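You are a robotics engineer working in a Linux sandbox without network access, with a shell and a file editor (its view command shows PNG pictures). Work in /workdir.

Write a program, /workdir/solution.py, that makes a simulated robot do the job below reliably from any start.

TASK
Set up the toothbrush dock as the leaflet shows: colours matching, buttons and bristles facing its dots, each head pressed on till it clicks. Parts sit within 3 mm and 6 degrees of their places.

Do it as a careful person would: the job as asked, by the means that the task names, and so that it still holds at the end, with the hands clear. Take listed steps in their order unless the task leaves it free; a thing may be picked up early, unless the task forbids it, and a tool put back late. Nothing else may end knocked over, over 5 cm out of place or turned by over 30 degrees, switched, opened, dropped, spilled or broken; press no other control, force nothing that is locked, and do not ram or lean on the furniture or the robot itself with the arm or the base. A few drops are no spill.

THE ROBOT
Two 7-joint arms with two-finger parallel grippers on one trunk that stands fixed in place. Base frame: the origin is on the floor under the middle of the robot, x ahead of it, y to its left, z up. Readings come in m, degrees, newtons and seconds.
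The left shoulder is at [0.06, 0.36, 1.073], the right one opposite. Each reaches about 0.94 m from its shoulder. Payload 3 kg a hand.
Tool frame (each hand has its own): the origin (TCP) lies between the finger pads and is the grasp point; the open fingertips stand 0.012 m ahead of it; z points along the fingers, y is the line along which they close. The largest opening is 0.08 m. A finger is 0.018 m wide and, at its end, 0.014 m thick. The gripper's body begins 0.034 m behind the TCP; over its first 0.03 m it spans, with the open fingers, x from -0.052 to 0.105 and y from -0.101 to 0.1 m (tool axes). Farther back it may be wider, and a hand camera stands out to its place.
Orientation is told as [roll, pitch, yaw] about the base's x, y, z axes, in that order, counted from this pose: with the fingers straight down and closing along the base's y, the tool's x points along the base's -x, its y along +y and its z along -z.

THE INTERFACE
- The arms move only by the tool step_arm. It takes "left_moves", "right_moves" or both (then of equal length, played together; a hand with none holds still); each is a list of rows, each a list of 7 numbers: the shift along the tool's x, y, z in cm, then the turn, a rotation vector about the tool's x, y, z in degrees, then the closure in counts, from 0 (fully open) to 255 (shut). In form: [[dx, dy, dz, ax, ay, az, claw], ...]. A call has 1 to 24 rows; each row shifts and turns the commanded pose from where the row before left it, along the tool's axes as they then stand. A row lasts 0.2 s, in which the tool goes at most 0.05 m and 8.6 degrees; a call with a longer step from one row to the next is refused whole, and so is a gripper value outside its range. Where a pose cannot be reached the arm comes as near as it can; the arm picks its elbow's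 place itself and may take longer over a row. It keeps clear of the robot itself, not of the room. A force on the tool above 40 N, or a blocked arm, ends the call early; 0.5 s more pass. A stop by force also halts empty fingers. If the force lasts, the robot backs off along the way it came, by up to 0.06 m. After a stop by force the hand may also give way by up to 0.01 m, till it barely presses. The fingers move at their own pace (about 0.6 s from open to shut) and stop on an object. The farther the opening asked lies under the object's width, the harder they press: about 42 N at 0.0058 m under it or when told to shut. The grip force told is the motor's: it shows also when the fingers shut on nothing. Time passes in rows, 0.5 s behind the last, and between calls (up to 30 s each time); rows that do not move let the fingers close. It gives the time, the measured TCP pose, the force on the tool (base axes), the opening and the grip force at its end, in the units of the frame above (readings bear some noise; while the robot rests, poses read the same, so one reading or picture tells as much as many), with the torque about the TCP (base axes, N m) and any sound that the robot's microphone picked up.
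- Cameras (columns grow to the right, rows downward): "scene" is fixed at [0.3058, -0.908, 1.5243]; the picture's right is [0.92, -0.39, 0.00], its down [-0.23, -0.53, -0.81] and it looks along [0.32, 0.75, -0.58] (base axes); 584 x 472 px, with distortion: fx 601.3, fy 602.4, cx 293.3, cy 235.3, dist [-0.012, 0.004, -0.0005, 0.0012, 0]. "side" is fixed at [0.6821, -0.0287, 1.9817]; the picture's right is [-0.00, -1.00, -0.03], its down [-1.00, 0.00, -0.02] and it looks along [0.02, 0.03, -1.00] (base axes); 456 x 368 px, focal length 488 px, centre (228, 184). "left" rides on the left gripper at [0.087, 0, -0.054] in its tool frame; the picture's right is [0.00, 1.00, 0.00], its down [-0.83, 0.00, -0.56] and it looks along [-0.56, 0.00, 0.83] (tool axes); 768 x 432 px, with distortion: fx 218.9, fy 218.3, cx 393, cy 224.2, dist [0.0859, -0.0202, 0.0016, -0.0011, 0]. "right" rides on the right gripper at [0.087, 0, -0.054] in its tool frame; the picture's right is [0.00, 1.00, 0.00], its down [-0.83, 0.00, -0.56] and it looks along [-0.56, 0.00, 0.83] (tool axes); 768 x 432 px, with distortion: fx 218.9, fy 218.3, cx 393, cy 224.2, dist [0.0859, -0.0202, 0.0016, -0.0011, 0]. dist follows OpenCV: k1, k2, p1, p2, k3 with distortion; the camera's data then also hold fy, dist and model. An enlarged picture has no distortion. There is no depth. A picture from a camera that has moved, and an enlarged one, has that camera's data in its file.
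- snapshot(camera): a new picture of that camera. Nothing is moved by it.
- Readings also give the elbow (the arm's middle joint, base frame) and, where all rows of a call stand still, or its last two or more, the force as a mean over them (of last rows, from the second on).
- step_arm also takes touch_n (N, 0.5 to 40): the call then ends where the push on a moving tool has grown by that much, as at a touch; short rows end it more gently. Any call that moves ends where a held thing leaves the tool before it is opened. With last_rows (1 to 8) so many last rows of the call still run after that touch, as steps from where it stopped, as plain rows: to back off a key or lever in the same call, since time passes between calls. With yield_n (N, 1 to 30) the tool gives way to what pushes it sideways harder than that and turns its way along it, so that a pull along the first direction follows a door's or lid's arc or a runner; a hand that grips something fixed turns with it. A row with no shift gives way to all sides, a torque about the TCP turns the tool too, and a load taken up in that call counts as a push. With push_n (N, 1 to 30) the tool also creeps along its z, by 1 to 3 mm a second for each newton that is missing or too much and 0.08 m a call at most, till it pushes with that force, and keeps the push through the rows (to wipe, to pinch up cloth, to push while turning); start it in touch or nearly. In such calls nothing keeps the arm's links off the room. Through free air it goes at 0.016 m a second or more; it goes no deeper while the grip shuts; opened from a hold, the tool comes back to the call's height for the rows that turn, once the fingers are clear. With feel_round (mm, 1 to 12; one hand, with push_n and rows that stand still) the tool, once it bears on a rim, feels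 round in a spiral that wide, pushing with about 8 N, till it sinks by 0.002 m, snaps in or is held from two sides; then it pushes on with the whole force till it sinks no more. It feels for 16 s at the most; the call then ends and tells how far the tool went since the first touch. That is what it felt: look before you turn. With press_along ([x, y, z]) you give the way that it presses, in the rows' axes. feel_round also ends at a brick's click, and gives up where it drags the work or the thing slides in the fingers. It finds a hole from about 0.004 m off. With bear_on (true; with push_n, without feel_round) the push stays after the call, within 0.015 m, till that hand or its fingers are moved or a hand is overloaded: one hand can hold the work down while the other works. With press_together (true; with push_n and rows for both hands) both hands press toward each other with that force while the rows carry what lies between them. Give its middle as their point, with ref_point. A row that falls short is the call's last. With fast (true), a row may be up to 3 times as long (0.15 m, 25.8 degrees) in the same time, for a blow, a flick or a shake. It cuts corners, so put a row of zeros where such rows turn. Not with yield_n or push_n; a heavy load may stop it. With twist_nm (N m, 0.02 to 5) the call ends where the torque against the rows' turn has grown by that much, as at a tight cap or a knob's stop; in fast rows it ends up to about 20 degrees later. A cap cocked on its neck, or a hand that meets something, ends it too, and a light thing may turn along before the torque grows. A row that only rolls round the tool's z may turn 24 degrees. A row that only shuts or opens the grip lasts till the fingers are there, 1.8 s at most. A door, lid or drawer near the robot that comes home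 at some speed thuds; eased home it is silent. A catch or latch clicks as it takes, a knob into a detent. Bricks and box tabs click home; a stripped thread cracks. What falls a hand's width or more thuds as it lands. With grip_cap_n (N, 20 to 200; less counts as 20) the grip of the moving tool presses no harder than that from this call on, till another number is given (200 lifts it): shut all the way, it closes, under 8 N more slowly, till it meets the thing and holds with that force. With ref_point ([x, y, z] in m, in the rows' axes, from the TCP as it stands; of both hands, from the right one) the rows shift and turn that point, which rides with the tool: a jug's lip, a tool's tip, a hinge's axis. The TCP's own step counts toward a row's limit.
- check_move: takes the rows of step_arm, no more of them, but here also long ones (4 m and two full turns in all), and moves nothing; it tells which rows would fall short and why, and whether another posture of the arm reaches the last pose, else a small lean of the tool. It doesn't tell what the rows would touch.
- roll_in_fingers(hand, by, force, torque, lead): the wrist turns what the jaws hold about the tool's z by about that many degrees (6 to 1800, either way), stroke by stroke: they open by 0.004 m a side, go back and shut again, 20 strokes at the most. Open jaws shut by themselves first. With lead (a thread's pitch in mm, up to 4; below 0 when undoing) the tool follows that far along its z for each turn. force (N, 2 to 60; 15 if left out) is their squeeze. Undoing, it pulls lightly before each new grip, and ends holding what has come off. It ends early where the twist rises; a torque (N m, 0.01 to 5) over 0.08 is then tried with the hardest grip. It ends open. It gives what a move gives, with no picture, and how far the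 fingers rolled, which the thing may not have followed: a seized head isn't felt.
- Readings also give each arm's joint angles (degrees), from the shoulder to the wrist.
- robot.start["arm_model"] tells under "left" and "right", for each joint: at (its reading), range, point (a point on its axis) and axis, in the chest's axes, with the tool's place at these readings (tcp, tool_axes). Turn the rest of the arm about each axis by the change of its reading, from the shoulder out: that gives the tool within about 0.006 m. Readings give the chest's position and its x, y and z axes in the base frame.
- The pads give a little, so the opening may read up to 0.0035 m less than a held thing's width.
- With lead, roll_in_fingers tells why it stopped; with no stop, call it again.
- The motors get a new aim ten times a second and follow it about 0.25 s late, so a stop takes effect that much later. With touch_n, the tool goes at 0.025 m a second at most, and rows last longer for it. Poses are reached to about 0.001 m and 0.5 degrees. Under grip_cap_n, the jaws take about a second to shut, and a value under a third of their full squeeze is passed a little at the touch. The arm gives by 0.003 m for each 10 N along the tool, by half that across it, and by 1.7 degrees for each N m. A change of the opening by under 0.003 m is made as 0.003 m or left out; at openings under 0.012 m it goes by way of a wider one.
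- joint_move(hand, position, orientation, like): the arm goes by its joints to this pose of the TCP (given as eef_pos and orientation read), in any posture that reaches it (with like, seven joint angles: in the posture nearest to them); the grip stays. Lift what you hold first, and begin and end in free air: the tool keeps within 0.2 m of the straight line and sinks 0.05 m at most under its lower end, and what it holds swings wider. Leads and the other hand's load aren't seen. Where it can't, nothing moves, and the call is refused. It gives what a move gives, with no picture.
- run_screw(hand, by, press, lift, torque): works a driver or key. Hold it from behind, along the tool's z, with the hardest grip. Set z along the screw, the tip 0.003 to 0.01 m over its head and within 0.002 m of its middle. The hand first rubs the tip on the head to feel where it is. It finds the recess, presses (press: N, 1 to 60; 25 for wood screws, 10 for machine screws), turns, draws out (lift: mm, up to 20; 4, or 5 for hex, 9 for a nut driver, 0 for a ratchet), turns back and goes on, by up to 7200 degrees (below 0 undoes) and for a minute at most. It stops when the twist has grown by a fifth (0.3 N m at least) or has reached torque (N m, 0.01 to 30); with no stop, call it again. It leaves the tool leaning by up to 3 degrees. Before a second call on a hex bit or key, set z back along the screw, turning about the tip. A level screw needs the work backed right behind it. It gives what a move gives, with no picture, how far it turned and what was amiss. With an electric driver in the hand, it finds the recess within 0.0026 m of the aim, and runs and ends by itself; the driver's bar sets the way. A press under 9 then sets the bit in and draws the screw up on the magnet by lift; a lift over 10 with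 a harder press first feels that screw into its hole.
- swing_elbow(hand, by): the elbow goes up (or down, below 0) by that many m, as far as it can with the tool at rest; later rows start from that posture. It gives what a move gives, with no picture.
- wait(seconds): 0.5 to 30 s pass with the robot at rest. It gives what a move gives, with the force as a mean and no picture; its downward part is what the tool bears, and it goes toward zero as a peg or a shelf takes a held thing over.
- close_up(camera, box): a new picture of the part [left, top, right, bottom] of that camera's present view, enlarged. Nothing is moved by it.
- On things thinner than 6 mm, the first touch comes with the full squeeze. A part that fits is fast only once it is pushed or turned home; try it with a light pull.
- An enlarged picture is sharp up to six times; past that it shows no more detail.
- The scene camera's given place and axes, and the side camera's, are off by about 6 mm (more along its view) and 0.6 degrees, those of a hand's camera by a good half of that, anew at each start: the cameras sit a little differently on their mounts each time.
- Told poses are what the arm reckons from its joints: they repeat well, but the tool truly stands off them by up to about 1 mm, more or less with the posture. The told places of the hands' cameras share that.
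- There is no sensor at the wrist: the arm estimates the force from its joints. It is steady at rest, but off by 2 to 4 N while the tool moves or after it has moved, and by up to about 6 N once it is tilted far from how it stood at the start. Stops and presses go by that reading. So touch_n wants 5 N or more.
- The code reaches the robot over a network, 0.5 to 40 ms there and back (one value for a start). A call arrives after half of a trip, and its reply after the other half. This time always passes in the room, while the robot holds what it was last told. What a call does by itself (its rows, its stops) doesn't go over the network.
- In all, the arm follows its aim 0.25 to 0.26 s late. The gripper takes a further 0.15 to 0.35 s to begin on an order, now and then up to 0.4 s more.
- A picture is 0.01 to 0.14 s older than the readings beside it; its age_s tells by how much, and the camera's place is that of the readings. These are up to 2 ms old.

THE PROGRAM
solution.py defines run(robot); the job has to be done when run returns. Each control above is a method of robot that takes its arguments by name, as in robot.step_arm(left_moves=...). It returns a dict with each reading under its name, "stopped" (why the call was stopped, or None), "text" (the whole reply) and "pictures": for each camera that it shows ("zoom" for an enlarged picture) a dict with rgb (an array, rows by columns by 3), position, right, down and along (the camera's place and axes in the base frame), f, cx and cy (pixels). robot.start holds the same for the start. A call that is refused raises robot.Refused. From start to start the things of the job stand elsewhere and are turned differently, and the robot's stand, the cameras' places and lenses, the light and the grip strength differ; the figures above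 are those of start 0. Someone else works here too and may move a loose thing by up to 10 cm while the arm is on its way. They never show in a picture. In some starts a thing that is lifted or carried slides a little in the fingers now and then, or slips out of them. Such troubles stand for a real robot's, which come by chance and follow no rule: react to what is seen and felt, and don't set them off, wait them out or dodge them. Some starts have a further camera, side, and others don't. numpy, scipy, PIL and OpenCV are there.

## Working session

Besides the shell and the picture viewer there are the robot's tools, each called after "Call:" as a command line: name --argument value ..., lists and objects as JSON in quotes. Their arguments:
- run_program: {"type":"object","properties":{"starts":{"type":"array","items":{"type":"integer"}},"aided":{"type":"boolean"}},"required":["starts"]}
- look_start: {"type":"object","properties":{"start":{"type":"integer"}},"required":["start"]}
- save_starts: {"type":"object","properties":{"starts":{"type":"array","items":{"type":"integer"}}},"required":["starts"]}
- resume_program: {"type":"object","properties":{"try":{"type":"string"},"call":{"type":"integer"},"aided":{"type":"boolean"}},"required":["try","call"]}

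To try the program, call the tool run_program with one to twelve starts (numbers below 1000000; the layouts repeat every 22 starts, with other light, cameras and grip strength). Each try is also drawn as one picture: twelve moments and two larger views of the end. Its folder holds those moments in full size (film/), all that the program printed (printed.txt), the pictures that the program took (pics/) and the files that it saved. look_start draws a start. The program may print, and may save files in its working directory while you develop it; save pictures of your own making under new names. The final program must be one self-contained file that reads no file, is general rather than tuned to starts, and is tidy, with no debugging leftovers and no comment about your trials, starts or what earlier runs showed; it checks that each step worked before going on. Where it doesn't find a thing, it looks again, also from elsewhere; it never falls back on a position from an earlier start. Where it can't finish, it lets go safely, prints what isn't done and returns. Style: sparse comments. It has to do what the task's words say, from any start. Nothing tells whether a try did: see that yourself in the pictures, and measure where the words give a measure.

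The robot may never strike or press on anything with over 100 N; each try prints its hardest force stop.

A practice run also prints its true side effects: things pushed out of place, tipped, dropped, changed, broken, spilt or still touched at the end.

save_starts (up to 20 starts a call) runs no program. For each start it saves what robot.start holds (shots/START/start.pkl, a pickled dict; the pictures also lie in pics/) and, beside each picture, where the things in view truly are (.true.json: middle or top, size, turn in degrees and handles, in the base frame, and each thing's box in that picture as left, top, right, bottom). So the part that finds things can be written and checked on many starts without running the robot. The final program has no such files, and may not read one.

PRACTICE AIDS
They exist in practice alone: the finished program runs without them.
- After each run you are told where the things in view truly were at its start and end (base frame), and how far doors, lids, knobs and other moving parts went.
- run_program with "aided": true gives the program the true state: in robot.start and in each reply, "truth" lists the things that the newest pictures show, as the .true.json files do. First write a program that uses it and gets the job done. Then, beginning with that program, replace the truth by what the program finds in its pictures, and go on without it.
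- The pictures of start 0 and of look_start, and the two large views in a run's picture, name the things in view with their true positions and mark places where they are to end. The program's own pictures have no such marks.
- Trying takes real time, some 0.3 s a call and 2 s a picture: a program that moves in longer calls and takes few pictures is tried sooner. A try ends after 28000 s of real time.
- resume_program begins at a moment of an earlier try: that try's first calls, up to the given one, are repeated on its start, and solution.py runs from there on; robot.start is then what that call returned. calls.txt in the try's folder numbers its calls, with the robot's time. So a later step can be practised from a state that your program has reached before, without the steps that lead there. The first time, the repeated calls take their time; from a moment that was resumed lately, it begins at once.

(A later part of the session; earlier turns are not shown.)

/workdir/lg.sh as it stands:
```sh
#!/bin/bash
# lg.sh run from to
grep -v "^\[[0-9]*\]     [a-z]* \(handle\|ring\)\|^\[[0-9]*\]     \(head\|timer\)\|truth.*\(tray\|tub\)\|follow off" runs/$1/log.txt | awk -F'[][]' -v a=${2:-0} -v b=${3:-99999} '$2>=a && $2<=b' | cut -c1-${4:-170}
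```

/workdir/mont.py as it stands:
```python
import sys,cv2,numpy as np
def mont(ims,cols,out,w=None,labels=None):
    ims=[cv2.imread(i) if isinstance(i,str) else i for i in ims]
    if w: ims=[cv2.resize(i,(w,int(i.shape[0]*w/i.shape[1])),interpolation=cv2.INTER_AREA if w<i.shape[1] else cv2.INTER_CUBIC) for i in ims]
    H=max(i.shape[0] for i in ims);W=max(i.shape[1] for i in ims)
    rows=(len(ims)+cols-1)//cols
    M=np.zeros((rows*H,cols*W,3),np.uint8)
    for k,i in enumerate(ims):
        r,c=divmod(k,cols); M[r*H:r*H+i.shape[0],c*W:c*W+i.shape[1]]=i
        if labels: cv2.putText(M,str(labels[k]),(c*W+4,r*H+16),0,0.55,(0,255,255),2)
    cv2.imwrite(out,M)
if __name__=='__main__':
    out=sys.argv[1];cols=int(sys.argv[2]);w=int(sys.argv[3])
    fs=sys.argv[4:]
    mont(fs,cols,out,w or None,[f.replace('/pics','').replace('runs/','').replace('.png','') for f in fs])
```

Call:
run_program --starts '[0,2,3,4,5,7,8,9]' --aided true

```text
start 0: the program ran to its end; ended at 655 s after 374 calls; force stops 0; side effects: none; picture: runs/015_start0/film.png
truly, at the start (base frame, m): toothbrush dock middle [0.784, 0.01, 0.755], turned -137.0 degrees; blue toothbrush handle middle [0.793, 0.382, 0.82], turned -77.0 degrees; blue marker ring middle [0.724, -0.294, 0.75], turned 139.0 degrees; pink toothbrush handle middle [0.688, 0.292, 0.82], turned -142.0 degrees; pink marker ring middle [0.747, -0.434, 0.744], turned 116.0 degrees; green toothbrush handle middle [0.771, 0.275, 0.82], turned -92.0 degrees; green marker ring middle [0.705, -0.218, 0.75], turned -90.0 degrees; orange toothbrush handle middle [0.71, 0.399, 0.82], turned -52.0 degrees; orange marker ring middle [0.65, -0.355, 0.75], turned -144.0 degrees; sand timer middle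 [0.865, 0.312, 0.791], turned -102.0 degrees; brush head middle [0.823, -0.218, 0.792], turned -110.0 degrees; brush head middle [0.823, -0.267, 0.792], turned -75.0 degrees; brush head middle [0.823, -0.315, 0.792], turned -55.0 degrees; brush head middle [0.823, -0.362, 0.792], turned -100.0 degrees; handle tray middle [0.782, 0.329, 0.753], turned -102.0 degrees
truly, at the end (base frame, m): toothbrush dock middle [0.682, 0.02, 0.755], turned 90.0 degrees; blue toothbrush handle middle [0.676, -0.076, 0.822], turned 90.0 degrees; blue marker ring middle [0.676, -0.077, 0.87], turned 100.0 degrees; pink toothbrush handle middle [0.676, -0.028, 0.822], turned 90.0 degrees; pink marker ring middle [0.675, -0.028, 0.87], turned 145.0 degrees; green toothbrush handle middle [0.677, 0.02, 0.822], turned 88.0 degrees; green marker ring middle [0.676, 0.02, 0.87], turned -68.0 degrees; orange toothbrush handle middle [0.675, 0.068, 0.822], turned 91.0 degrees; orange marker ring middle [0.676, 0.068, 0.87], turned -104.0 degrees; sand timer middle [0.676, 0.116, 0.793], turned -131.0 degrees; brush head middle [0.677, 0.068, 0.919], turned 90.0 degrees; brush head middle [0.678, 0.02, 0.918], turned 90.0 degrees; brush head middle [0.677, -0.028, 0.917], turned 91.0 degrees; brush head middle [0.678, -0.076, 0.918], turned 91.0 degrees
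Trouble: the blue ring is not where it was.
The dock is set up.
calls 374 pics 78 real 859 cpu 46

start 2: the program ran to its end; ended at 661 s after 392 calls; force stops 0; side effects: none; picture: runs/015_start2/film.png
truly, at the start (base frame, m): toothbrush dock middle [0.756, -0.027, 0.755], turned -53.0 degrees; blue toothbrush handle middle [0.772, 0.374, 0.82], turned -82.0 degrees; blue marker ring middle [0.772, -0.29, 0.75], turned 131.0 degrees; pink toothbrush handle middle [0.658, 0.294, 0.82], turned -147.0 degrees; pink marker ring middle [0.749, -0.43, 0.744], turned -136.0 degrees; green toothbrush handle middle [0.74, 0.269, 0.82], turned -97.0 degrees; green marker ring middle [0.705, -0.218, 0.75], turned -90.0 degrees; orange toothbrush handle middle [0.691, 0.399, 0.82], turned -57.0 degrees; orange marker ring middle [0.645, -0.337, 0.75], turned -81.0 degrees; sand timer middle [0.837, 0.296, 0.791], turned -107.0 degrees; brush head middle [0.823, -0.217, 0.792], turned -110.0 degrees; brush head middle [0.823, -0.266, 0.792], turned -75.0 degrees; brush head middle [0.824, -0.315, 0.792], turned -55.0 degrees; brush head middle [0.823, -0.362, 0.792], turned -100.0 degrees; brush head tray middle [0.765, -0.29, 0.753], turned -90.0 degrees
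truly, at the end (base frame, m): toothbrush dock middle [0.68, 0.02, 0.755], turned 90.0 degrees; blue toothbrush handle middle [0.673, -0.077, 0.822], turned 89.0 degrees; blue marker ring middle [0.673, -0.077, 0.87], turned 101.0 degrees; pink toothbrush handle middle [0.673, -0.028, 0.822], turned 90.0 degrees; pink marker ring middle [0.673, -0.027, 0.87], turned -107.0 degrees; green toothbrush handle middle [0.673, 0.019, 0.822], turned 88.0 degrees; green marker ring middle [0.673, 0.02, 0.87], turned -80.0 degrees; orange toothbrush handle middle [0.674, 0.068, 0.822], turned 89.0 degrees; orange marker ring middle [0.674, 0.068, 0.87], turned -48.0 degrees; sand timer middle [0.674, 0.116, 0.793], turned -138.0 degrees; brush head middle [0.676, 0.068, 0.918], turned 90.0 degrees; brush head middle [0.675, 0.019, 0.917], turned 90.0 degrees; brush head middle [0.675, -0.028, 0.917], turned 90.0 degrees; brush head middle [0.675, -0.076, 0.917], turned 91.0 degrees; handle tray middle [0.756, 0.322, 0.753], turned -107.0 degrees
Trouble: the orange handle does not sit right.
The dock is set up.
calls 392 pics 81 real 869 cpu 48

start 3: the program ran to its end; ended at 766 s after 386 calls; force stops 0; side effects: none; picture: runs/015_start3/film.png
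truly, at the start (base frame, m): toothbrush dock middle [0.683, 0.009, 0.755], turned -134.0 degrees; blue toothbrush handle middle [0.703, 0.39, 0.82], turned -50.0 degrees; blue marker ring middle [0.698, -0.3, 0.75], turned 118.0 degrees; pink toothbrush handle middle [0.649, 0.262, 0.82], turned -115.0 degrees; pink marker ring middle [0.704, -0.365, 0.75], turned 11.0 degrees; green toothbrush handle middle [0.731, 0.284, 0.82], turned -65.0 degrees; green marker ring middle [0.64, -0.208, 0.75], turned -91.0 degrees; orange toothbrush handle middle [0.621, 0.369, 0.82], turned -25.0 degrees; orange marker ring middle [0.647, -0.433, 0.744], turned -93.0 degrees; sand timer middle [0.8, 0.359, 0.791], turned -75.0 degrees; brush head middle [0.758, -0.21, 0.792], turned -111.0 degrees; brush head middle [0.757, -0.259, 0.792], turned -76.0 degrees; brush head middle [0.757, -0.308, 0.792], turned -56.0 degrees; brush head middle [0.755, -0.354, 0.792], turned -101.0 degrees; handle tray middle [0.717, 0.337, 0.753], turned -75.0 degrees; brush head tray middle [0.699, -0.281, 0.753], turned -91.0 degrees
truly, at the end (base frame, m): toothbrush dock middle [0.64, 0.0, 0.755], turned 91.0 degrees; blue toothbrush handle middle [0.634, -0.096, 0.822], turned 90.0 degrees; blue marker ring middle [0.699, -0.299, 0.75], turned 117.0 degrees; pink toothbrush handle middle [0.634, -0.049, 0.822], turned 91.0 degrees; pink marker ring middle [0.594, -0.325, 0.75], turned 72.0 degrees; green toothbrush handle middle [0.634, 0.0, 0.822], turned 89.0 degrees; green marker ring middle [0.641, -0.207, 0.75], turned -91.0 degrees; orange toothbrush handle middle [0.633, 0.048, 0.822], turned 88.0 degrees; orange marker ring middle [0.647, -0.433, 0.744], turned -93.0 degrees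; sand timer middle [0.8, 0.359, 0.791], turned -75.0 degrees; brush head middle [0.76, -0.209, 0.792], turned -112.0 degrees; brush head middle [0.758, -0.258, 0.792], turned -77.0 degrees; brush head middle [0.757, -0.307, 0.792], turned -57.0 degrees; brush head middle [0.755, -0.353, 0.792], turned -102.0 degrees; handle tray middle [0.717, 0.337, 0.753], turned -75.0 degrees; brush head tray middle [0.699, -0.28, 0.753], turned -92.0 degrees
Trouble: no ring can be brought to its place.
Trouble: no ring can be brought to its place.
Trouble: there is no way to take the orange ring.
Trouble: there is no way to take the orange ring.
Trouble: there is no way to take the orange ring.
Trouble: there is no way to take the orange ring.
Trouble: there is no way to take the orange ring.
Not done: ring at hole 4, ring at hole 3, ring at hole 2, ring at hole 1, head at hole 4, head at hole 3, head at hole 2, head at hole 1, timer at hole 5.
calls 386 pics 99 real 960 cpu 129

start 4: the program ran to its end; ended at 1235 s after 729 calls; force stops 0; side effects: none; picture: runs/015_start4/film.png
truly, at the start (base frame, m): toothbrush dock middle [0.734, -0.036, 0.755], turned -111.0 degrees; blue toothbrush handle middle [0.753, 0.31, 0.82], turned -55.0 degrees; blue marker ring middle [0.749, -0.423, 0.75], turned -143.0 degrees; pink toothbrush handle middle [0.689, 0.186, 0.82], turned -120.0 degrees; pink marker ring middle [0.655, -0.393, 0.75], turned -106.0 degrees; green toothbrush handle middle [0.773, 0.202, 0.82], turned -70.0 degrees; green marker ring middle [0.686, -0.273, 0.75], turned -88.0 degrees; orange toothbrush handle middle [0.669, 0.295, 0.82], turned -30.0 degrees; orange marker ring middle [0.729, -0.329, 0.75], turned -84.0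 degrees; sand timer middle [0.846, 0.271, 0.791], turned -80.0 degrees; brush head middle [0.804, -0.267, 0.792], turned -108.0 degrees; brush head middle [0.806, -0.316, 0.792], turned -73.0 degrees; brush head middle [0.808, -0.365, 0.792], turned -53.0 degrees; brush head middle [0.81, -0.411, 0.792], turned -98.0 degrees; brush head tray middle [0.749, -0.342, 0.753], turned -88.0 degrees; handle tray middle [0.763, 0.256, 0.753], turned -80.0 degrees
truly, at the end (base frame, m): toothbrush dock middle [0.709, -0.033, 0.755], turned 60.0 degrees; blue toothbrush handle middle [0.656, -0.114, 0.822], turned 60.0 degrees; blue marker ring middle [0.749, -0.423, 0.75], turned -143.0 degrees; pink toothbrush handle middle [0.681, -0.071, 0.822], turned 60.0 degrees; pink marker ring middle [0.629, 0.091, 0.744], turned -65.0 degrees; green toothbrush handle middle [0.705, -0.03, 0.822], turned 61.0 degrees; green marker ring middle [0.686, -0.273, 0.75], turned -88.0 degrees; orange toothbrush handle middle [0.728, 0.012, 0.822], turned 61.0 degrees; orange marker ring middle [0.729, 0.013, 0.87], turned -55.0 degrees; sand timer middle [0.846, 0.271, 0.791], turned -80.0 degrees; brush head middle [0.732, -0.342, 0.789], turned -109.0 degrees; brush head middle [0.806, -0.316, 0.792], turned -73.0 degrees; brush head middle [0.808, -0.365, 0.792], turned -53.0 degrees; brush head middle [0.81, -0.411, 0.792], turned -98.0 degrees; brush head tray middle [0.749, -0.342, 0.753], turned -88.0 degrees
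Trouble: the blue handle does not sit right.
Trouble: no ring can be brought to its place.
Trouble: no ring can be brought to its place.
Trouble: no ring can be brought to its place.
Trouble: no ring can be brought to its place.
Trouble: no ring can be brought to its place.
Trouble: no ring can be brought to its place.
Trouble: no ring can be brought to its place.
Not done: ring at hole 3, ring at hole 2, ring at hole 1, head at hole 4, head at hole 3, head at hole 2, head at hole 1, timer at hole 5.
calls 729 pics 171 real 1415 cpu 152

start 5: the program ran to its end; ended at 841 s after 511 calls; force stops 0; side effects: none; picture: runs/015_start5/film.png
truly, at the start (base frame, m): toothbrush dock middle [0.782, 0.06, 0.755], turned -162.0 degrees; blue toothbrush handle middle [0.773, 0.385, 0.82], turned -71.0 degrees; blue marker ring middle [0.649, -0.315, 0.75], turned 9.0 degrees; pink toothbrush handle middle [0.677, 0.284, 0.82], turned -136.0 degrees; pink marker ring middle [0.64, -0.253, 0.75], turned -168.0 degrees; green toothbrush handle middle [0.762, 0.276, 0.82], turned -86.0 degrees; green marker ring middle [0.671, -0.165, 0.75], turned -90.0 degrees; orange toothbrush handle middle [0.688, 0.394, 0.82], turned -46.0 degrees; orange marker ring middle [0.739, -0.274, 0.75], turned 27.0 degrees; sand timer middle [0.852, 0.322, 0.791], turned -96.0 degrees; brush head middle [0.79, -0.164, 0.792], turned -110.0 degrees; brush head middle [0.79, -0.214, 0.792], turned -75.0 degrees; brush head middle [0.79, -0.262, 0.792], turned -55.0 degrees; brush head middle [0.789, -0.309, 0.792], turned -100.0 degrees; brush head tray middle [0.731, -0.237, 0.753], turned -90.0 degrees; handle tray middle [0.767, 0.33, 0.753], turned -96.0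 degrees
truly, at the end (base frame, m): toothbrush dock middle [0.67, 0.051, 0.755], turned 90.0 degrees; blue toothbrush handle middle [0.663, -0.046, 0.822], turned 90.0 degrees; blue marker ring middle [0.663, -0.046, 0.87], turned 27.0 degrees; pink toothbrush handle middle [0.663, 0.002, 0.822], turned 91.0 degrees; pink marker ring middle [0.663, 0.002, 0.87], turned 48.0 degrees; green toothbrush handle middle [0.663, 0.051, 0.822], turned 89.0 degrees; green marker ring middle [0.664, 0.051, 0.87], turned -64.0 degrees; orange toothbrush handle middle [0.663, 0.099, 0.822], turned 91.0 degrees; orange marker ring middle [0.664, 0.099, 0.87], turned 67.0 degrees; sand timer middle [0.665, 0.146, 0.793], turned -126.0 degrees; brush head middle [0.665, 0.099, 0.917], turned 89.0 degrees; brush head middle [0.665, 0.051, 0.919], turned 88.0 degrees; brush head middle [0.665, 0.002, 0.917], turned 89.0 degrees; brush head middle [0.665, -0.046, 0.919], turned 89.0 degrees; handle tray middle [0.767, 0.33, 0.753], turned -96.0 degrees
Trouble: no ring can be brought to its place.
Trouble: no ring can be brought to its place.
The dock is set up.
calls 511 pics 106 real 1078 cpu 73

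start 7: the program ran to its end; ended at 657 s after 382 calls; force stops 0; side effects: none; picture: runs/015_start7/film.png
truly, at the start (base frame, m): toothbrush dock middle [0.676, 0.007, 0.755], turned -27.0 degrees; blue toothbrush handle middle [0.744, 0.298, 0.82], turned -67.0 degrees; blue marker ring middle [0.724, -0.471, 0.744], turned 86.0 degrees; pink toothbrush handle middle [0.656, 0.191, 0.82], turned -132.0 degrees; pink marker ring middle [0.713, -0.358, 0.75], turned 12.0 degrees; green toothbrush handle middle [0.741, 0.188, 0.82], turned -82.0 degrees; green marker ring middle [0.655, -0.268, 0.75], turned -90.0 degrees; orange toothbrush handle middle [0.659, 0.301, 0.82], turned -42.0 degrees; orange marker ring middle [0.621, -0.322, 0.75], turned 178.0 degrees; sand timer middle [0.828, 0.24, 0.791], turned -92.0 degrees; brush head middle [0.773, -0.268, 0.792], turned -110.0 degrees; brush head middle [0.773, -0.317, 0.792], turned -75.0 degrees; brush head middle [0.773, -0.365, 0.792], turned -55.0 degrees; brush head middle [0.773, -0.412, 0.792], turned -100.0 degrees; brush head tray middle [0.715, -0.34, 0.753], turned -90.0 degrees; clothes airer middle [0.5, 0.95, 0.649], turned -90.0 degrees
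truly, at the end (base frame, m): toothbrush dock middle [0.632, -0.04, 0.755], turned 90.0 degrees; blue toothbrush handle middle [0.626, -0.136, 0.822], turned 90.0 degrees; blue marker ring middle [0.625, -0.136, 0.87], turned 117.0 degrees; pink toothbrush handle middle [0.626, -0.088, 0.822], turned 91.0 degrees; pink marker ring middle [0.626, -0.088, 0.87], turned 33.0 degrees; green toothbrush handle middle [0.626, -0.039, 0.822], turned 87.0 degrees; green marker ring middle [0.625, -0.039, 0.87], turned -53.0 degrees; orange toothbrush handle middle [0.626, 0.009, 0.822], turned 89.0 degrees; orange marker ring middle [0.626, 0.009, 0.87], turned -155.0 degrees; sand timer middle [0.625, 0.056, 0.793], turned -114.0 degrees; brush head middle [0.628, 0.009, 0.917], turned 91.0 degrees; brush head middle [0.628, -0.039, 0.917], turned 91.0 degrees; brush head middle [0.628, -0.088, 0.918], turned 90.0 degrees; brush head middle [0.628, -0.136, 0.917], turned 91.0 degrees; brush head tray middle [0.714, -0.336, 0.753], turned -90.0 degrees
Trouble: the left hand was stopped on its way.
The dock is set up.
calls 382 pics 79 real 883 cpu 53

start 8: the program ran to its end; ended at 970 s after 471 calls; force stops 0; side effects: none; picture: runs/015_start8/film.png
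truly, at the start (base frame, m): toothbrush dock middle [0.7, -0.049, 0.755], turned 126.0 degrees; blue toothbrush handle middle [0.727, 0.349, 0.82], turned -67.0 degrees; blue marker ring middle [0.707, -0.476, 0.744], turned 72.0 degrees; pink toothbrush handle middle [0.638, 0.242, 0.82], turned -132.0 degrees; pink marker ring middle [0.596, -0.309, 0.75], turned -58.0 degrees; green toothbrush handle middle [0.723, 0.239, 0.82], turned -82.0 degrees; green marker ring middle [0.655, -0.268, 0.75], turned -90.0 degrees; orange toothbrush handle middle [0.642, 0.352, 0.82], turned -42.0 degrees; orange marker ring middle [0.721, -0.429, 0.75], turned -131.0 degrees; sand timer middle [0.81, 0.291, 0.791], turned -92.0 degrees; brush head middle [0.773, -0.268, 0.792], turned -110.0 degrees; brush head middle [0.773, -0.317, 0.792], turned -75.0 degrees; brush head middle [0.773, -0.365, 0.792], turned -55.0 degrees; brush head middle [0.773, -0.412, 0.792], turned -100.0 degrees; handle tray middle [0.725, 0.294, 0.753], turned -92.0 degrees; brush head tray middle [0.715, -0.34, 0.753], turned -90.0 degrees
truly, at the end (base frame, m): toothbrush dock middle [0.631, -0.001, 0.755], turned 90.0 degrees; blue toothbrush handle middle [0.624, -0.097, 0.822], turned 90.0 degrees; blue marker ring middle [0.707, -0.476, 0.744], turned 72.0 degrees; pink toothbrush handle middle [0.625, -0.048, 0.822], turned 90.0 degrees; pink marker ring middle [0.624, -0.386, 0.75], turned -96.0 degrees; green toothbrush handle middle [0.625, -0.001, 0.822], turned 89.0 degrees; green marker ring middle [0.655, -0.268, 0.75], turned -90.0 degrees; orange toothbrush handle middle [0.625, 0.048, 0.822], turned 94.0 degrees; orange marker ring middle [0.625, 0.048, 0.87], turned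 -92.0 degrees; sand timer middle [0.81, 0.291, 0.791], turned -92.0 degrees; brush head middle [0.771, -0.175, 0.783], turned -110.0 degrees; brush head middle [0.773, -0.317, 0.792], turned -75.0 degrees; brush head middle [0.774, -0.365, 0.792], turned -55.0 degrees; brush head middle [0.773, -0.412, 0.792], turned -100.0 degrees; brush head tray middle [0.715, -0.34, 0.753], turned -90.0 degrees; handle tray middle [0.725, 0.294, 0.753], turned -92.0 degrees
Trouble: there is no way to take the green ring.
Trouble: there is no way to take the green ring.
Trouble: there is no way to take the green ring.
Trouble: there is no way to take the green ring.
Trouble: no ring can be brought to its place.
Trouble: no ring can be brought to its place.
Trouble: no ring can be brought to its place.
Not done: ring at hole 3, ring at hole 2, ring at hole 1, head at hole 4, head at hole 3, head at hole 2, head at hole 1, timer at hole 5.
calls 471 pics 117 real 1256 cpu 288

start 9: the program ran to its end; ended at 669 s after 381 calls; force stops 0; side effects: none; picture: runs/015_start9/film.png
truly, at the start (base frame, m): toothbrush dock middle [0.733, -0.098, 0.755], turned 12.0 degrees; blue toothbrush handle middle [0.75, 0.214, 0.82], turned -86.0 degrees; blue marker ring middle [0.616, -0.464, 0.75], turned 120.0 degrees; pink toothbrush handle middle [0.631, 0.142, 0.82], turned -151.0 degrees; pink marker ring middle [0.678, -0.475, 0.75], turned -47.0 degrees; green toothbrush handle middle [0.71, 0.111, 0.82], turned -101.0 degrees; green marker ring middle [0.601, -0.308, 0.75], turned -90.0 degrees; orange toothbrush handle middle [0.67, 0.245, 0.82], turned -61.0 degrees; orange marker ring middle [0.642, -0.386, 0.75], turned -43.0 degrees; sand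 timer middle [0.809, 0.132, 0.791], turned -111.0 degrees; brush head middle [0.72, -0.308, 0.792], turned -110.0 degrees; brush head middle [0.719, -0.357, 0.792], turned -75.0 degrees; brush head middle [0.719, -0.406, 0.792], turned -55.0 degrees; brush head middle [0.719, -0.453, 0.792], turned -100.0 degrees; brush head tray middle [0.661, -0.381, 0.753], turned -90.0 degrees; handle tray middle [0.73, 0.163, 0.753], turned -111.0 degrees
truly, at the end (base frame, m): toothbrush dock middle [0.61, -0.09, 0.755], turned 90.0 degrees; blue toothbrush handle middle [0.604, -0.186, 0.822], turned 89.0 degrees; blue marker ring middle [0.604, -0.186, 0.87], turned 81.0 degrees; pink toothbrush handle middle [0.604, -0.138, 0.822], turned 91.0 degrees; pink marker ring middle [0.605, -0.139, 0.87], turned -18.0 degrees; green toothbrush handle middle [0.604, -0.09, 0.822], turned 88.0 degrees; green marker ring middle [0.603, -0.091, 0.87], turned -70.0 degrees; orange toothbrush handle middle [0.603, -0.042, 0.822], turned 89.0 degrees; orange marker ring middle [0.603, -0.041, 0.87], turned -13.0 degrees; sand timer middle [0.604, 0.006, 0.793], turned -131.0 degrees; brush head middle [0.605, -0.042, 0.917], turned 89.0 degrees; brush head middle [0.605, -0.09, 0.917], turned 89.0 degrees; brush head middle [0.606, -0.138, 0.917], turned 90.0 degrees; brush head middle [0.606, -0.186, 0.917], turned 90.0 degrees; brush head tray middle [0.661, -0.38, 0.753], turned -90.0 degrees
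Trouble: the blue ring was not gripped.
The dock is set up.
calls 381 pics 77 real 852 cpu 49
```

```bash
cd /workdir; for s in 3 4 8 5; do echo "== $s"; awk '/INSTALL ring 3/{f=1} f' runs/015_start$s/log.txt | grep "choose\|locate\|TROUB\|INSTALL" | cut -c1-125 | head -22; done
```

```text
== 3
[165] INSTALL ring 3 clock None
[165]   choose orange ring None  0.0s
[165]   choose orange ring None ['pink ring'] 0.0s
[165]   choose orange ring None ['blue ring'] 0.0s
[165]   choose orange ring None ['head'] 0.0s
[165]   choose orange ring None ['head'] 0.0s
[165]   choose orange ring None ['pink ring', 'blue ring'] 0.0s
[165]   choose orange ring None ['pink ring', 'head'] 0.0s
[165]   choose orange ring None ['pink ring', 'head'] 0.0s
[165]   choose orange ring None ['blue ring', 'head'] 0.0s
[165]   choose orange ring None ['blue ring', 'head'] 0.0s
[165]   choose orange ring None ['head', 'head'] 0.0s
[165]   choose orange ring None  0.0s
[165]   choose pink ring right cost 5.5 open 31 tilt 12 in-part 180 take h80 put h160  2.3s
[170]   locate pink ring 0.98/0.99 [704.5, -364.9, 745.9] h180.0 t0.0 moved [-0.2  0.   0.4] 0.0 True
[170]   choose pink ring right cost 5.0 open 31 tilt 12 in-part 180 take h80 put h160  2.0s
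[183]   locate pink ring 0.93/0.99 [594.9, -327.3, 745.7] h-20.0 t0.1 moved [ 0.9 -0.1 -0.7] 0.1 True
[183]   choose orange ring None  0.0s
[183]   choose orange ring None ['pink ring'] 0.1s
[183]   choose orange ring None ['blue ring'] 0.0s
[183]   choose orange ring None ['head'] 0.0s
[183]   choose orange ring None ['head'] 0.0s
== 4
[178] INSTALL ring 3 clock None
[178]   choose orange ring right cost 1.5 open 31 tilt 0 in-part 180 take h10 put h40  0.2s
[184]   locate orange ring 1.00/0.99 [730.3, -328.9, 746.6] h180.0 t0.1 moved [0.8 1.4 0.1] 0.1 True
[184]   choose orange ring right cost 1.2 open 31 tilt 0 in-part 180 take h-20 put h10  0.2s
[187]   locate orange ring 0.98/1.00 [730.3, -328.8, 746.7] h180.0 t0.1 moved [-0.   0.1  0.1] 0.1 True
[187]   choose orange ring right cost 1.1 open 31 tilt 0 in-part 180 take h-20 put h10  0.1s
[202] INSTALL ring 2 clock None
[202]   choose green ring None  0.0s
[202]   choose green ring None ['pink ring'] 0.0s
[202]   choose green ring None ['head'] 0.0s
[202]   choose green ring None ['head'] 0.0s
[202]   choose green ring None ['head'] 0.0s
[202]   choose green ring None ['pink ring', 'head'] 0.0s
[202]   choose green ring None ['pink ring', 'head'] 0.0s
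[202]   choose green ring None ['pink ring', 'head'] 0.0s
[202]   choose green ring None ['head', 'head'] 0.0s
[202]   choose green ring None ['head', 'head'] 0.0s
[202]   choose green ring None ['head', 'head'] 0.0s
[202]   choose green ring None  0.0s
[202]   choose pink ring right cost 1.4 open 31 tilt 0 in-part 180 take h-20 put h20  0.3s
[206]   locate pink ring 0.92/0.84 [655.8, -393.1, 746.5] h-180.0 t0.1 moved [ 0.4  1.2 -0.3] 0.1 True
[206]   choose pink ring right cost 1.0 open 31 tilt 0 in-part 180 take h-20 put h20  0.4s
== 8
[170] INSTALL ring 3 clock None
[170]   choose orange ring right cost 6.4 open 31 tilt 12 in-part 180 take h80 put h120  2.1s
[175]   locate orange ring 0.99/0.98 [721.5, -429.9, 746.0] h-180.0 t0.0 moved [-1.2  0.6  0.4] 0.0 True
[175]   choose orange ring right cost 5.3 open 31 tilt 12 in-part 180 take h80 put h120  1.9s
[191] INSTALL ring 2 clock None
[191]   choose green ring None  0.0s
[191]   choose green ring None ['pink ring'] 0.1s
[191]   choose green ring None ['head'] 0.1s
[191]   choose green ring None ['head'] 0.1s
[191]   choose green ring None ['head'] 0.0s
[191]   choose green ring None ['pink ring', 'head'] 0.0s
[191]   choose green ring None ['pink ring', 'head'] 0.0s
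[191]   choose green ring None ['pink ring', 'head'] 0.0s
[191]   choose green ring None ['head', 'head'] 0.0s
[191]   choose green ring None ['head', 'head'] 0.0s
[191]   choose green ring None ['head', 'head'] 0.0s
[191]   choose green ring None  0.0s
[191]   choose pink ring None  0.0s
[191] TROUBLE there is no way to take the green ring
[210] INSTALL ring 2 clock None
[210]   choose green ring None  0.0s
[210]   choose green ring None ['pink ring'] 0.0s
== 5
[135] INSTALL ring 3 clock None
[135]   choose orange ring right cost 3.7 open 31 tilt 12 in-part 180 take h170 put h-150  1.4s
[141]   locate orange ring 0.99/1.00 [739.5, -273.5, 746.2] h180.0 t0.0 moved [-0.1 -0.7  0.3] 0.0 True
[141]   choose orange ring right cost 2.9 open 31 tilt 12 in-part 180 take h170 put h-150  1.0s
[156] INSTALL ring 2 clock None
[156]   choose green ring None  0.0s
[156]   choose green ring None ['pink ring'] 0.0s
[156]   choose green ring None ['head'] 0.0s
[156]   choose green ring None ['head'] 0.0s
[156]   choose green ring None ['blue ring'] 0.0s
[156]   choose green ring None ['pink ring', 'head'] 0.0s
[156]   choose green ring None ['pink ring', 'head'] 0.0s
[156]   choose green ring None ['pink ring', 'blue ring'] 0.0s
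[156]   choose green ring None ['head', 'head'] 0.0s
[156]   choose green ring None ['head', 'blue ring'] 0.0s
[156]   choose green ring None ['head', 'blue ring'] 0.0s
[156]   choose green ring None  0.0s
[156]   choose pink ring right cost 1.7 open 31 tilt 0 in-part 180 take h180 put h20  0.7s
[160]   locate pink ring 0.93/1.00 [640.5, -252.1, 745.9] h180.0 t0.1 moved [ 0.1 -0.4  0.2] 0.1 True
[160]   choose pink ring right cost 1.3 open 31 tilt 0 in-part 180 take h180 put h20  0.2s
[173]   locate pink ring 1.00/0.91 [704.6, -235.3, 745.9] h-160.0 t0.1 moved [ 0.6 -0.3 -0.3] 0.1 True
[173]   choose green ring None  0.0s
```

```bash
cd /workdir && for s in 0 2 7 9; do echo "== $s"; n=$(grep -m1 TROUBLE runs/015_start$s/log.txt | sed 's/\[\([0-9]*\)\].*/\1/'); ./lg.sh 015_start$s $((n-9)) $((n+1)) 190 | tail -9; done; echo == 4; n=$(grep -m1 TROUBLE runs/015_start4/log.txt | sed 's/\[\([0-9]*\)\].*/\1/'); ./lg.sh 015_start4 $((n-9)) $((n+1)) 190 | tail -9
```

```text
== 0
[196]       truth pink marker ring [0.675, -0.028, 0.87] h 55.0 tilt 0 foot 0.866
[196]   seat 0.81/0.85 moved [ 0.2 -0.3  0. ] foot off  
[196]   VERIFY pink ring 0.82/0.95 0.22/0.89 [-0.4 -0.   0. ] yaw 0.0 tilt 0.0 1
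[196] INSTALL ring 0 clock None
[196]   choose blue ring right cost 2.1 open 31 tilt 0 in-part 180 take h0 put h50  0.6s
[198]   grip 31 -> 30.7
[199]       truth blue marker ring [0.798, -0.304, 0.75] h 50.0 tilt 0 foot 0.746
[199] TROUBLE the blue ring is not where it was
[199]   locate blue ring 0.08/0.00 [723.2, -293.2, 745.4] h-180.0 t0.0 moved [0. 0. 0.] 0.0 True
== 2
[133]   in hand orange handle 0.77/0.94 0.27/0.00 w 21.8 change [-0.  -0.   0.1] [ 0.  0. -0.]
[133]   seat 0.97/0.00 moved [ 0.1  0.1 -0. ] foot off [ 0.7  0.5 27. ] 0.4
[135]    REPLY step_arm {'touch_n': 6} stopped in row 6 (left hand): TOUCH | 
[136]   lower [ 0.3 -0.2  2.2] 0.5 F [-3.2 -0.6  4.5]
[137]   grip 34 -> 33.9
[139]       truth orange toothbrush handle [0.673, 0.068, 0.822] h 5.0 tilt 0 foot 0.748
[139]   seat 0.91/0.00 moved [-0.2  0.  -0. ] foot off  
[139] TROUBLE the orange handle does not sit right
[139]   VERIFY orange handle 0.88/0.95 0.91/0.00 0.52/0.90 [ 0.   0.2 -0. ] yaw 4.6 tilt 0.1 None
== 7
[58]   grip 34 -> 34.2
[59]   locate blue handle 0.90/0.89 0.96/0.00 [743.8, 297.8, 746.3] h-156.8 t0.2 moved [ 0.2 -0.4  0.3] 0.3 True
[59]   choose blue handle left cost 1.9 open 34 tilt 0 in-part -180 take h23 put h-180  0.2s
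[61]   lower [ 0.4  0.6 -0.3] 0.4 F [ 1.8 -0.7  1.5]
[62]   lower [-0.3 -0.4  0.5] 0.3 F [ 1.7  0.1 -0.6]
[63]   grip 0 -> 22.2
[65]    REPLY step_arm {} stopped in row 4 (left hand): the held thing left the tool | 
[65] TROUBLE the left hand was stopped on its way
== 9
[196]   choose blue ring right cost 4.2 open 31 tilt 0 in-part 180 take h120 put h140  1.4s
[198]   grip 31 -> 31.2
[199]   locate blue ring 0.97/0.66 [616.3, -464.1, 745.7] h180.0 t0.0 moved [0.4 0.3 0.2] 0.0 True
[199]   choose blue ring right cost 4.1 open 31 tilt 12 in-part 180 take h130 put h130  1.6s
[201]   lower [-0.2 -0.5  0.5] 0.3 F [-2.1  0.2  0.5]
[202]   lower [-0.6  0.1  0.1] 0.4 F [ 0.3 -0.6  2.2]
[203]   grip 0 -> 0.0
[204]   grip 31 -> 31.0
[204] TROUBLE the blue ring was not gripped
== 4
[73]   in hand blue handle 0.78/0.93 0.20/0.00 w 21.8 change [-0.6 -0.  -0.1] [-0.   0.2  3.3]
[73]   seat 0.97/0.00 moved [0.1 0.  0. ] foot off [-0.6  0.3 27.1] 0.3
[75]    REPLY step_arm {'touch_n': 6} stopped in row 6 (left hand): TOUCH | 
[76]   lower [-0.1  0.2  2.1] 0.2 F [-1.4 -0.2  4.8]
[77]   grip 34 -> 33.9
[79]       truth blue toothbrush handle [0.656, -0.113, 0.822] h -27.0 tilt 0 foot 0.748
[79]   seat 0.71/0.00 moved [-0.1 -0.4 -0. ] foot off  
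[79] TROUBLE the blue handle does not sit right
[79]   VERIFY blue handle 0.92/0.92 0.96/0.00 0.56/0.88 [0.1 0.2 0.1] yaw 3.5 tilt 0.1 None
```

```bash
cd /workdir && for s in 3 4 8 5; do grep -m1 SURVEY runs/015_start$s/log.txt | cut -c1-60; grep -m4 "     [a-z]* ring" runs/015_start$s/log.txt; done; ./lg.sh 015_start7 64 112 150 | grep -v "lower\|grip "; ./lg.sh 015_start9 204 235 150 | grep "truth\|locate"; python3 mont.py pics/a.png 2 600 runs/015_start4/v0070_held.jpg runs/015_start4/v0073_held.jpg runs/015_start2/v0130_held.jpg runs/015_start2/v0133_held.jpg; grep "in hand" runs/015_start4/log.txt | head -2;  grep "in hand orange handle" runs/015_start2/log.txt
```

```text
[40] SURVEY table 0.7404 front 0.514 dock [687.1, 3.9, 770.4
[40]     blue ring None [698.6, -300.7, 745.5] h180.0 t0.0 True
[40]     pink ring None [704.7, -365.0, 745.5] h180.0 t0.0 True
[40]     green ring None [640.5, -208.8, 745.2] h-180.0 t0.0 True
[40]     orange ring None [648.4, -433.3, 739.1] h180.0 t0.0 True
[40] SURVEY table 0.7408 front 0.564 dock [740.1, -38.5, 770
[40]     blue ring None [749.3, -424.3, 747.0] h180.0 t0.0 True
[40]     pink ring None [655.1, -394.2, 747.2] h180.0 t0.0 True
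[40]     green ring None [686.2, -273.9, 745.9] h-180.0 t0.0 True
[40]     orange ring None [729.4, -330.3, 746.8] h-180.0 t0.0 True
[40] SURVEY table 0.7402 front 0.514 dock [694.4, -52.1, 770
[40]     blue ring None [708.1, -477.1, 739.4] h180.0 t0.0 True
[40]     pink ring None [597.3, -310.5, 744.9] h-180.0 t0.0 True
[40]     green ring None [656.2, -269.4, 744.9] h-180.0 t0.0 True
[40]     orange ring None [722.7, -430.4, 745.7] h180.0 t0.0 True
[40] SURVEY table 0.7402 front 0.564 dock [783.5, 54.3, 770.
[40]     blue ring None [649.8, -313.7, 745.6] h180.0 t0.0 True
[40]     pink ring None [640.4, -251.8, 745.7] h180.0 t0.0 True
[40]     green ring None [671.6, -163.9, 745.0] h-180.0 t0.0 True
[40]     orange ring None [739.6, -272.8, 745.9] h-180.0 t0.0 True
[65]    REPLY step_arm {} stopped in row 4 (left hand): the held thing left the tool | 
[65] TROUBLE the left hand was stopped on its way
[67]       truth blue toothbrush handle [0.649, 0.399, 0.989] h -165.0 tilt 8 foot 0.914
[67]       truth pink toothbrush handle [0.655, 0.185, 0.82] h 137.0 tilt 0 foot 0.746
[67]       truth green toothbrush handle [0.739, 0.18, 0.82] h -173.0 tilt 0 foot 0.746
[67]       truth orange toothbrush handle [0.661, 0.295, 0.82] h -134.0 tilt 0 foot 0.746
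[67]       truth sand timer [0.827, 0.23, 0.791] h 177.0 tilt 0 foot 0.746
[69]       truth blue toothbrush handle [0.647, 0.2, 0.988] h -165.0 tilt 8 foot 0.913
[72]       truth blue toothbrush handle [0.609, -0.001, 0.991] h -165.0 tilt 8 foot 0.916
[75]       truth blue toothbrush handle [0.492, 0.4, 0.998] h -165.0 tilt 7 foot 0.923
[77]       truth blue toothbrush handle [0.492, 0.399, 0.998] h -165.0 tilt 7 foot 0.923
[79] SURVEY table 0.7405 front 0.516 dock [626.4, -39.6, 770.5] h0.2 t0.0 fixtures 2 [[-2.32, 1.1, -4.21, -0.15, 0.12, -0.19], [-0.76, 0.07, 2.13, -0.
[84]       truth blue toothbrush handle [0.563, 0.235, 0.814] h 28.0 tilt 4 foot 0.74
[84]   in hand blue handle 0.29/0.90 0.96/0.93 w 4.0 change [ 0.1 -1.2 24.5] [  3.3  -1.4 -27.9]
[86]    REPLY step_arm {'touch_n': 5} stopped in row 2 (left hand): TOUCH | 
[89]       truth blue toothbrush handle [0.561, 0.224, 0.814] h 4.0 tilt 0 foot 0.74
[89]   locate blue handle 0.91/0.94 0.96/0.00 [561.4, 224.1, 740.7] h5.2 t0.1 moved [-4.6 -4.7  0.2] 5.2 True
[89] INSTALL handle 0 clock None
[89]   choose blue handle left cost 1.7 open 34 tilt 0 in-part 160 take h165 put h160  0.1s
[92]   locate blue handle 0.92/0.94 1.00/0.00 [561.5, 223.9, 740.9] h5.1 t0.2 moved [ 0.1 -0.1  0.2] 0.2 True
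[92]   choose blue handle left cost 1.6 open 34 tilt 0 in-part 160 take h165 put h160  0.1s
[100]       truth blue toothbrush handle [0.626, -0.135, 0.863] h 0.0 tilt 1 foot 0.789
[100]   in hand blue handle 0.91/0.93 0.95/0.00 w 22.0 change [0.5 0.5 0.3] [ 0.6 -0.3  0.5]
[100]   seat 0.99/0.00 moved [-0.5 -0.6  0. ] foot off [ 0.7  1.6 41.5] 0.6
[103]       truth blue toothbrush handle [0.625, -0.136, 0.849] h 0.0 tilt 0 foot 0.775
[103]   in hand blue handle 0.88/0.93 0.95/0.00 w 22.0 change [ 0.  0. -0.] [-0.  0. -0.]
[103]   seat 0.99/0.00 moved [ 0.3 -0.1  0. ] foot off [ 0.1  0.3 27.2] 0.1
[108]       truth blue toothbrush handle [0.625, -0.136, 0.822] h 0.0 tilt 0 foot 0.748
[108]   seat 0.84/0.00 moved [-0.7  0.1  0. ] foot off  
[108]   VERIFY blue handle 0.92/0.92 0.97/0.00 0.52/0.86 [-0.   0.1  0. ] yaw 0.0 tilt 0.0 0
[108] INSTALL handle 1 clock None
[108]   choose pink handle left cost 4.0 open 34 tilt 12 in-part -130 take h1 put h-130  0.4s
[112]   locate pink handle 0.89/0.73 0.77/0.00 [653.7, 185.1, 746.3] h135.8 t0.1 moved [-1.3 -0.4  0.3] 4.9 True
[112]   choose pink handle left cost 2.8 open 34 tilt 12 in-part -130 take h6 put h-130  0.3s
[210]       truth blue marker ring [0.677, -0.448, 0.75] h 31.0 tilt 0 foot 0.746
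[228]   locate blue ring 0.78/0.72 [676.8, -447.7, 745.4] h180.0 t0.0 moved [ 0.8  0.4 -0. ] 0.0 True
[235]       truth blue marker ring [0.603, -0.186, 0.921] h -10.0 tilt 0 foot 0.917
[70]   in hand blue handle 0.82/0.93 0.72/0.00 w 21.8 change [ 0.5 -0.3  0.1] [-0.4  0.2 -3.3]
[73]   in hand blue handle 0.78/0.93 0.20/0.00 w 21.8 change [-0.6 -0.  -0.1] [-0.   0.2  3.3]
[130]   in hand orange handle 0.82/0.94 0.26/0.00 w 21.8 change [-0.1  0.1  0. ] [-0.3  0.4  0. ]
[133]   in hand orange handle 0.77/0.94 0.27/0.00 w 21.8 change [-0.  -0.   0.1] [ 0.  0. -0.]
[167]   in hand orange handle 0.84/0.96 0.87/0.00 w 22.1 change [0.5 0.3 0.2] [ 0.6 -0.4 -2.1]
[170]   in hand orange handle 0.87/0.97 0.82/0.00 w 22.1 change [-0.1 -0.   0. ] [-0.   0.1  0.2]
```

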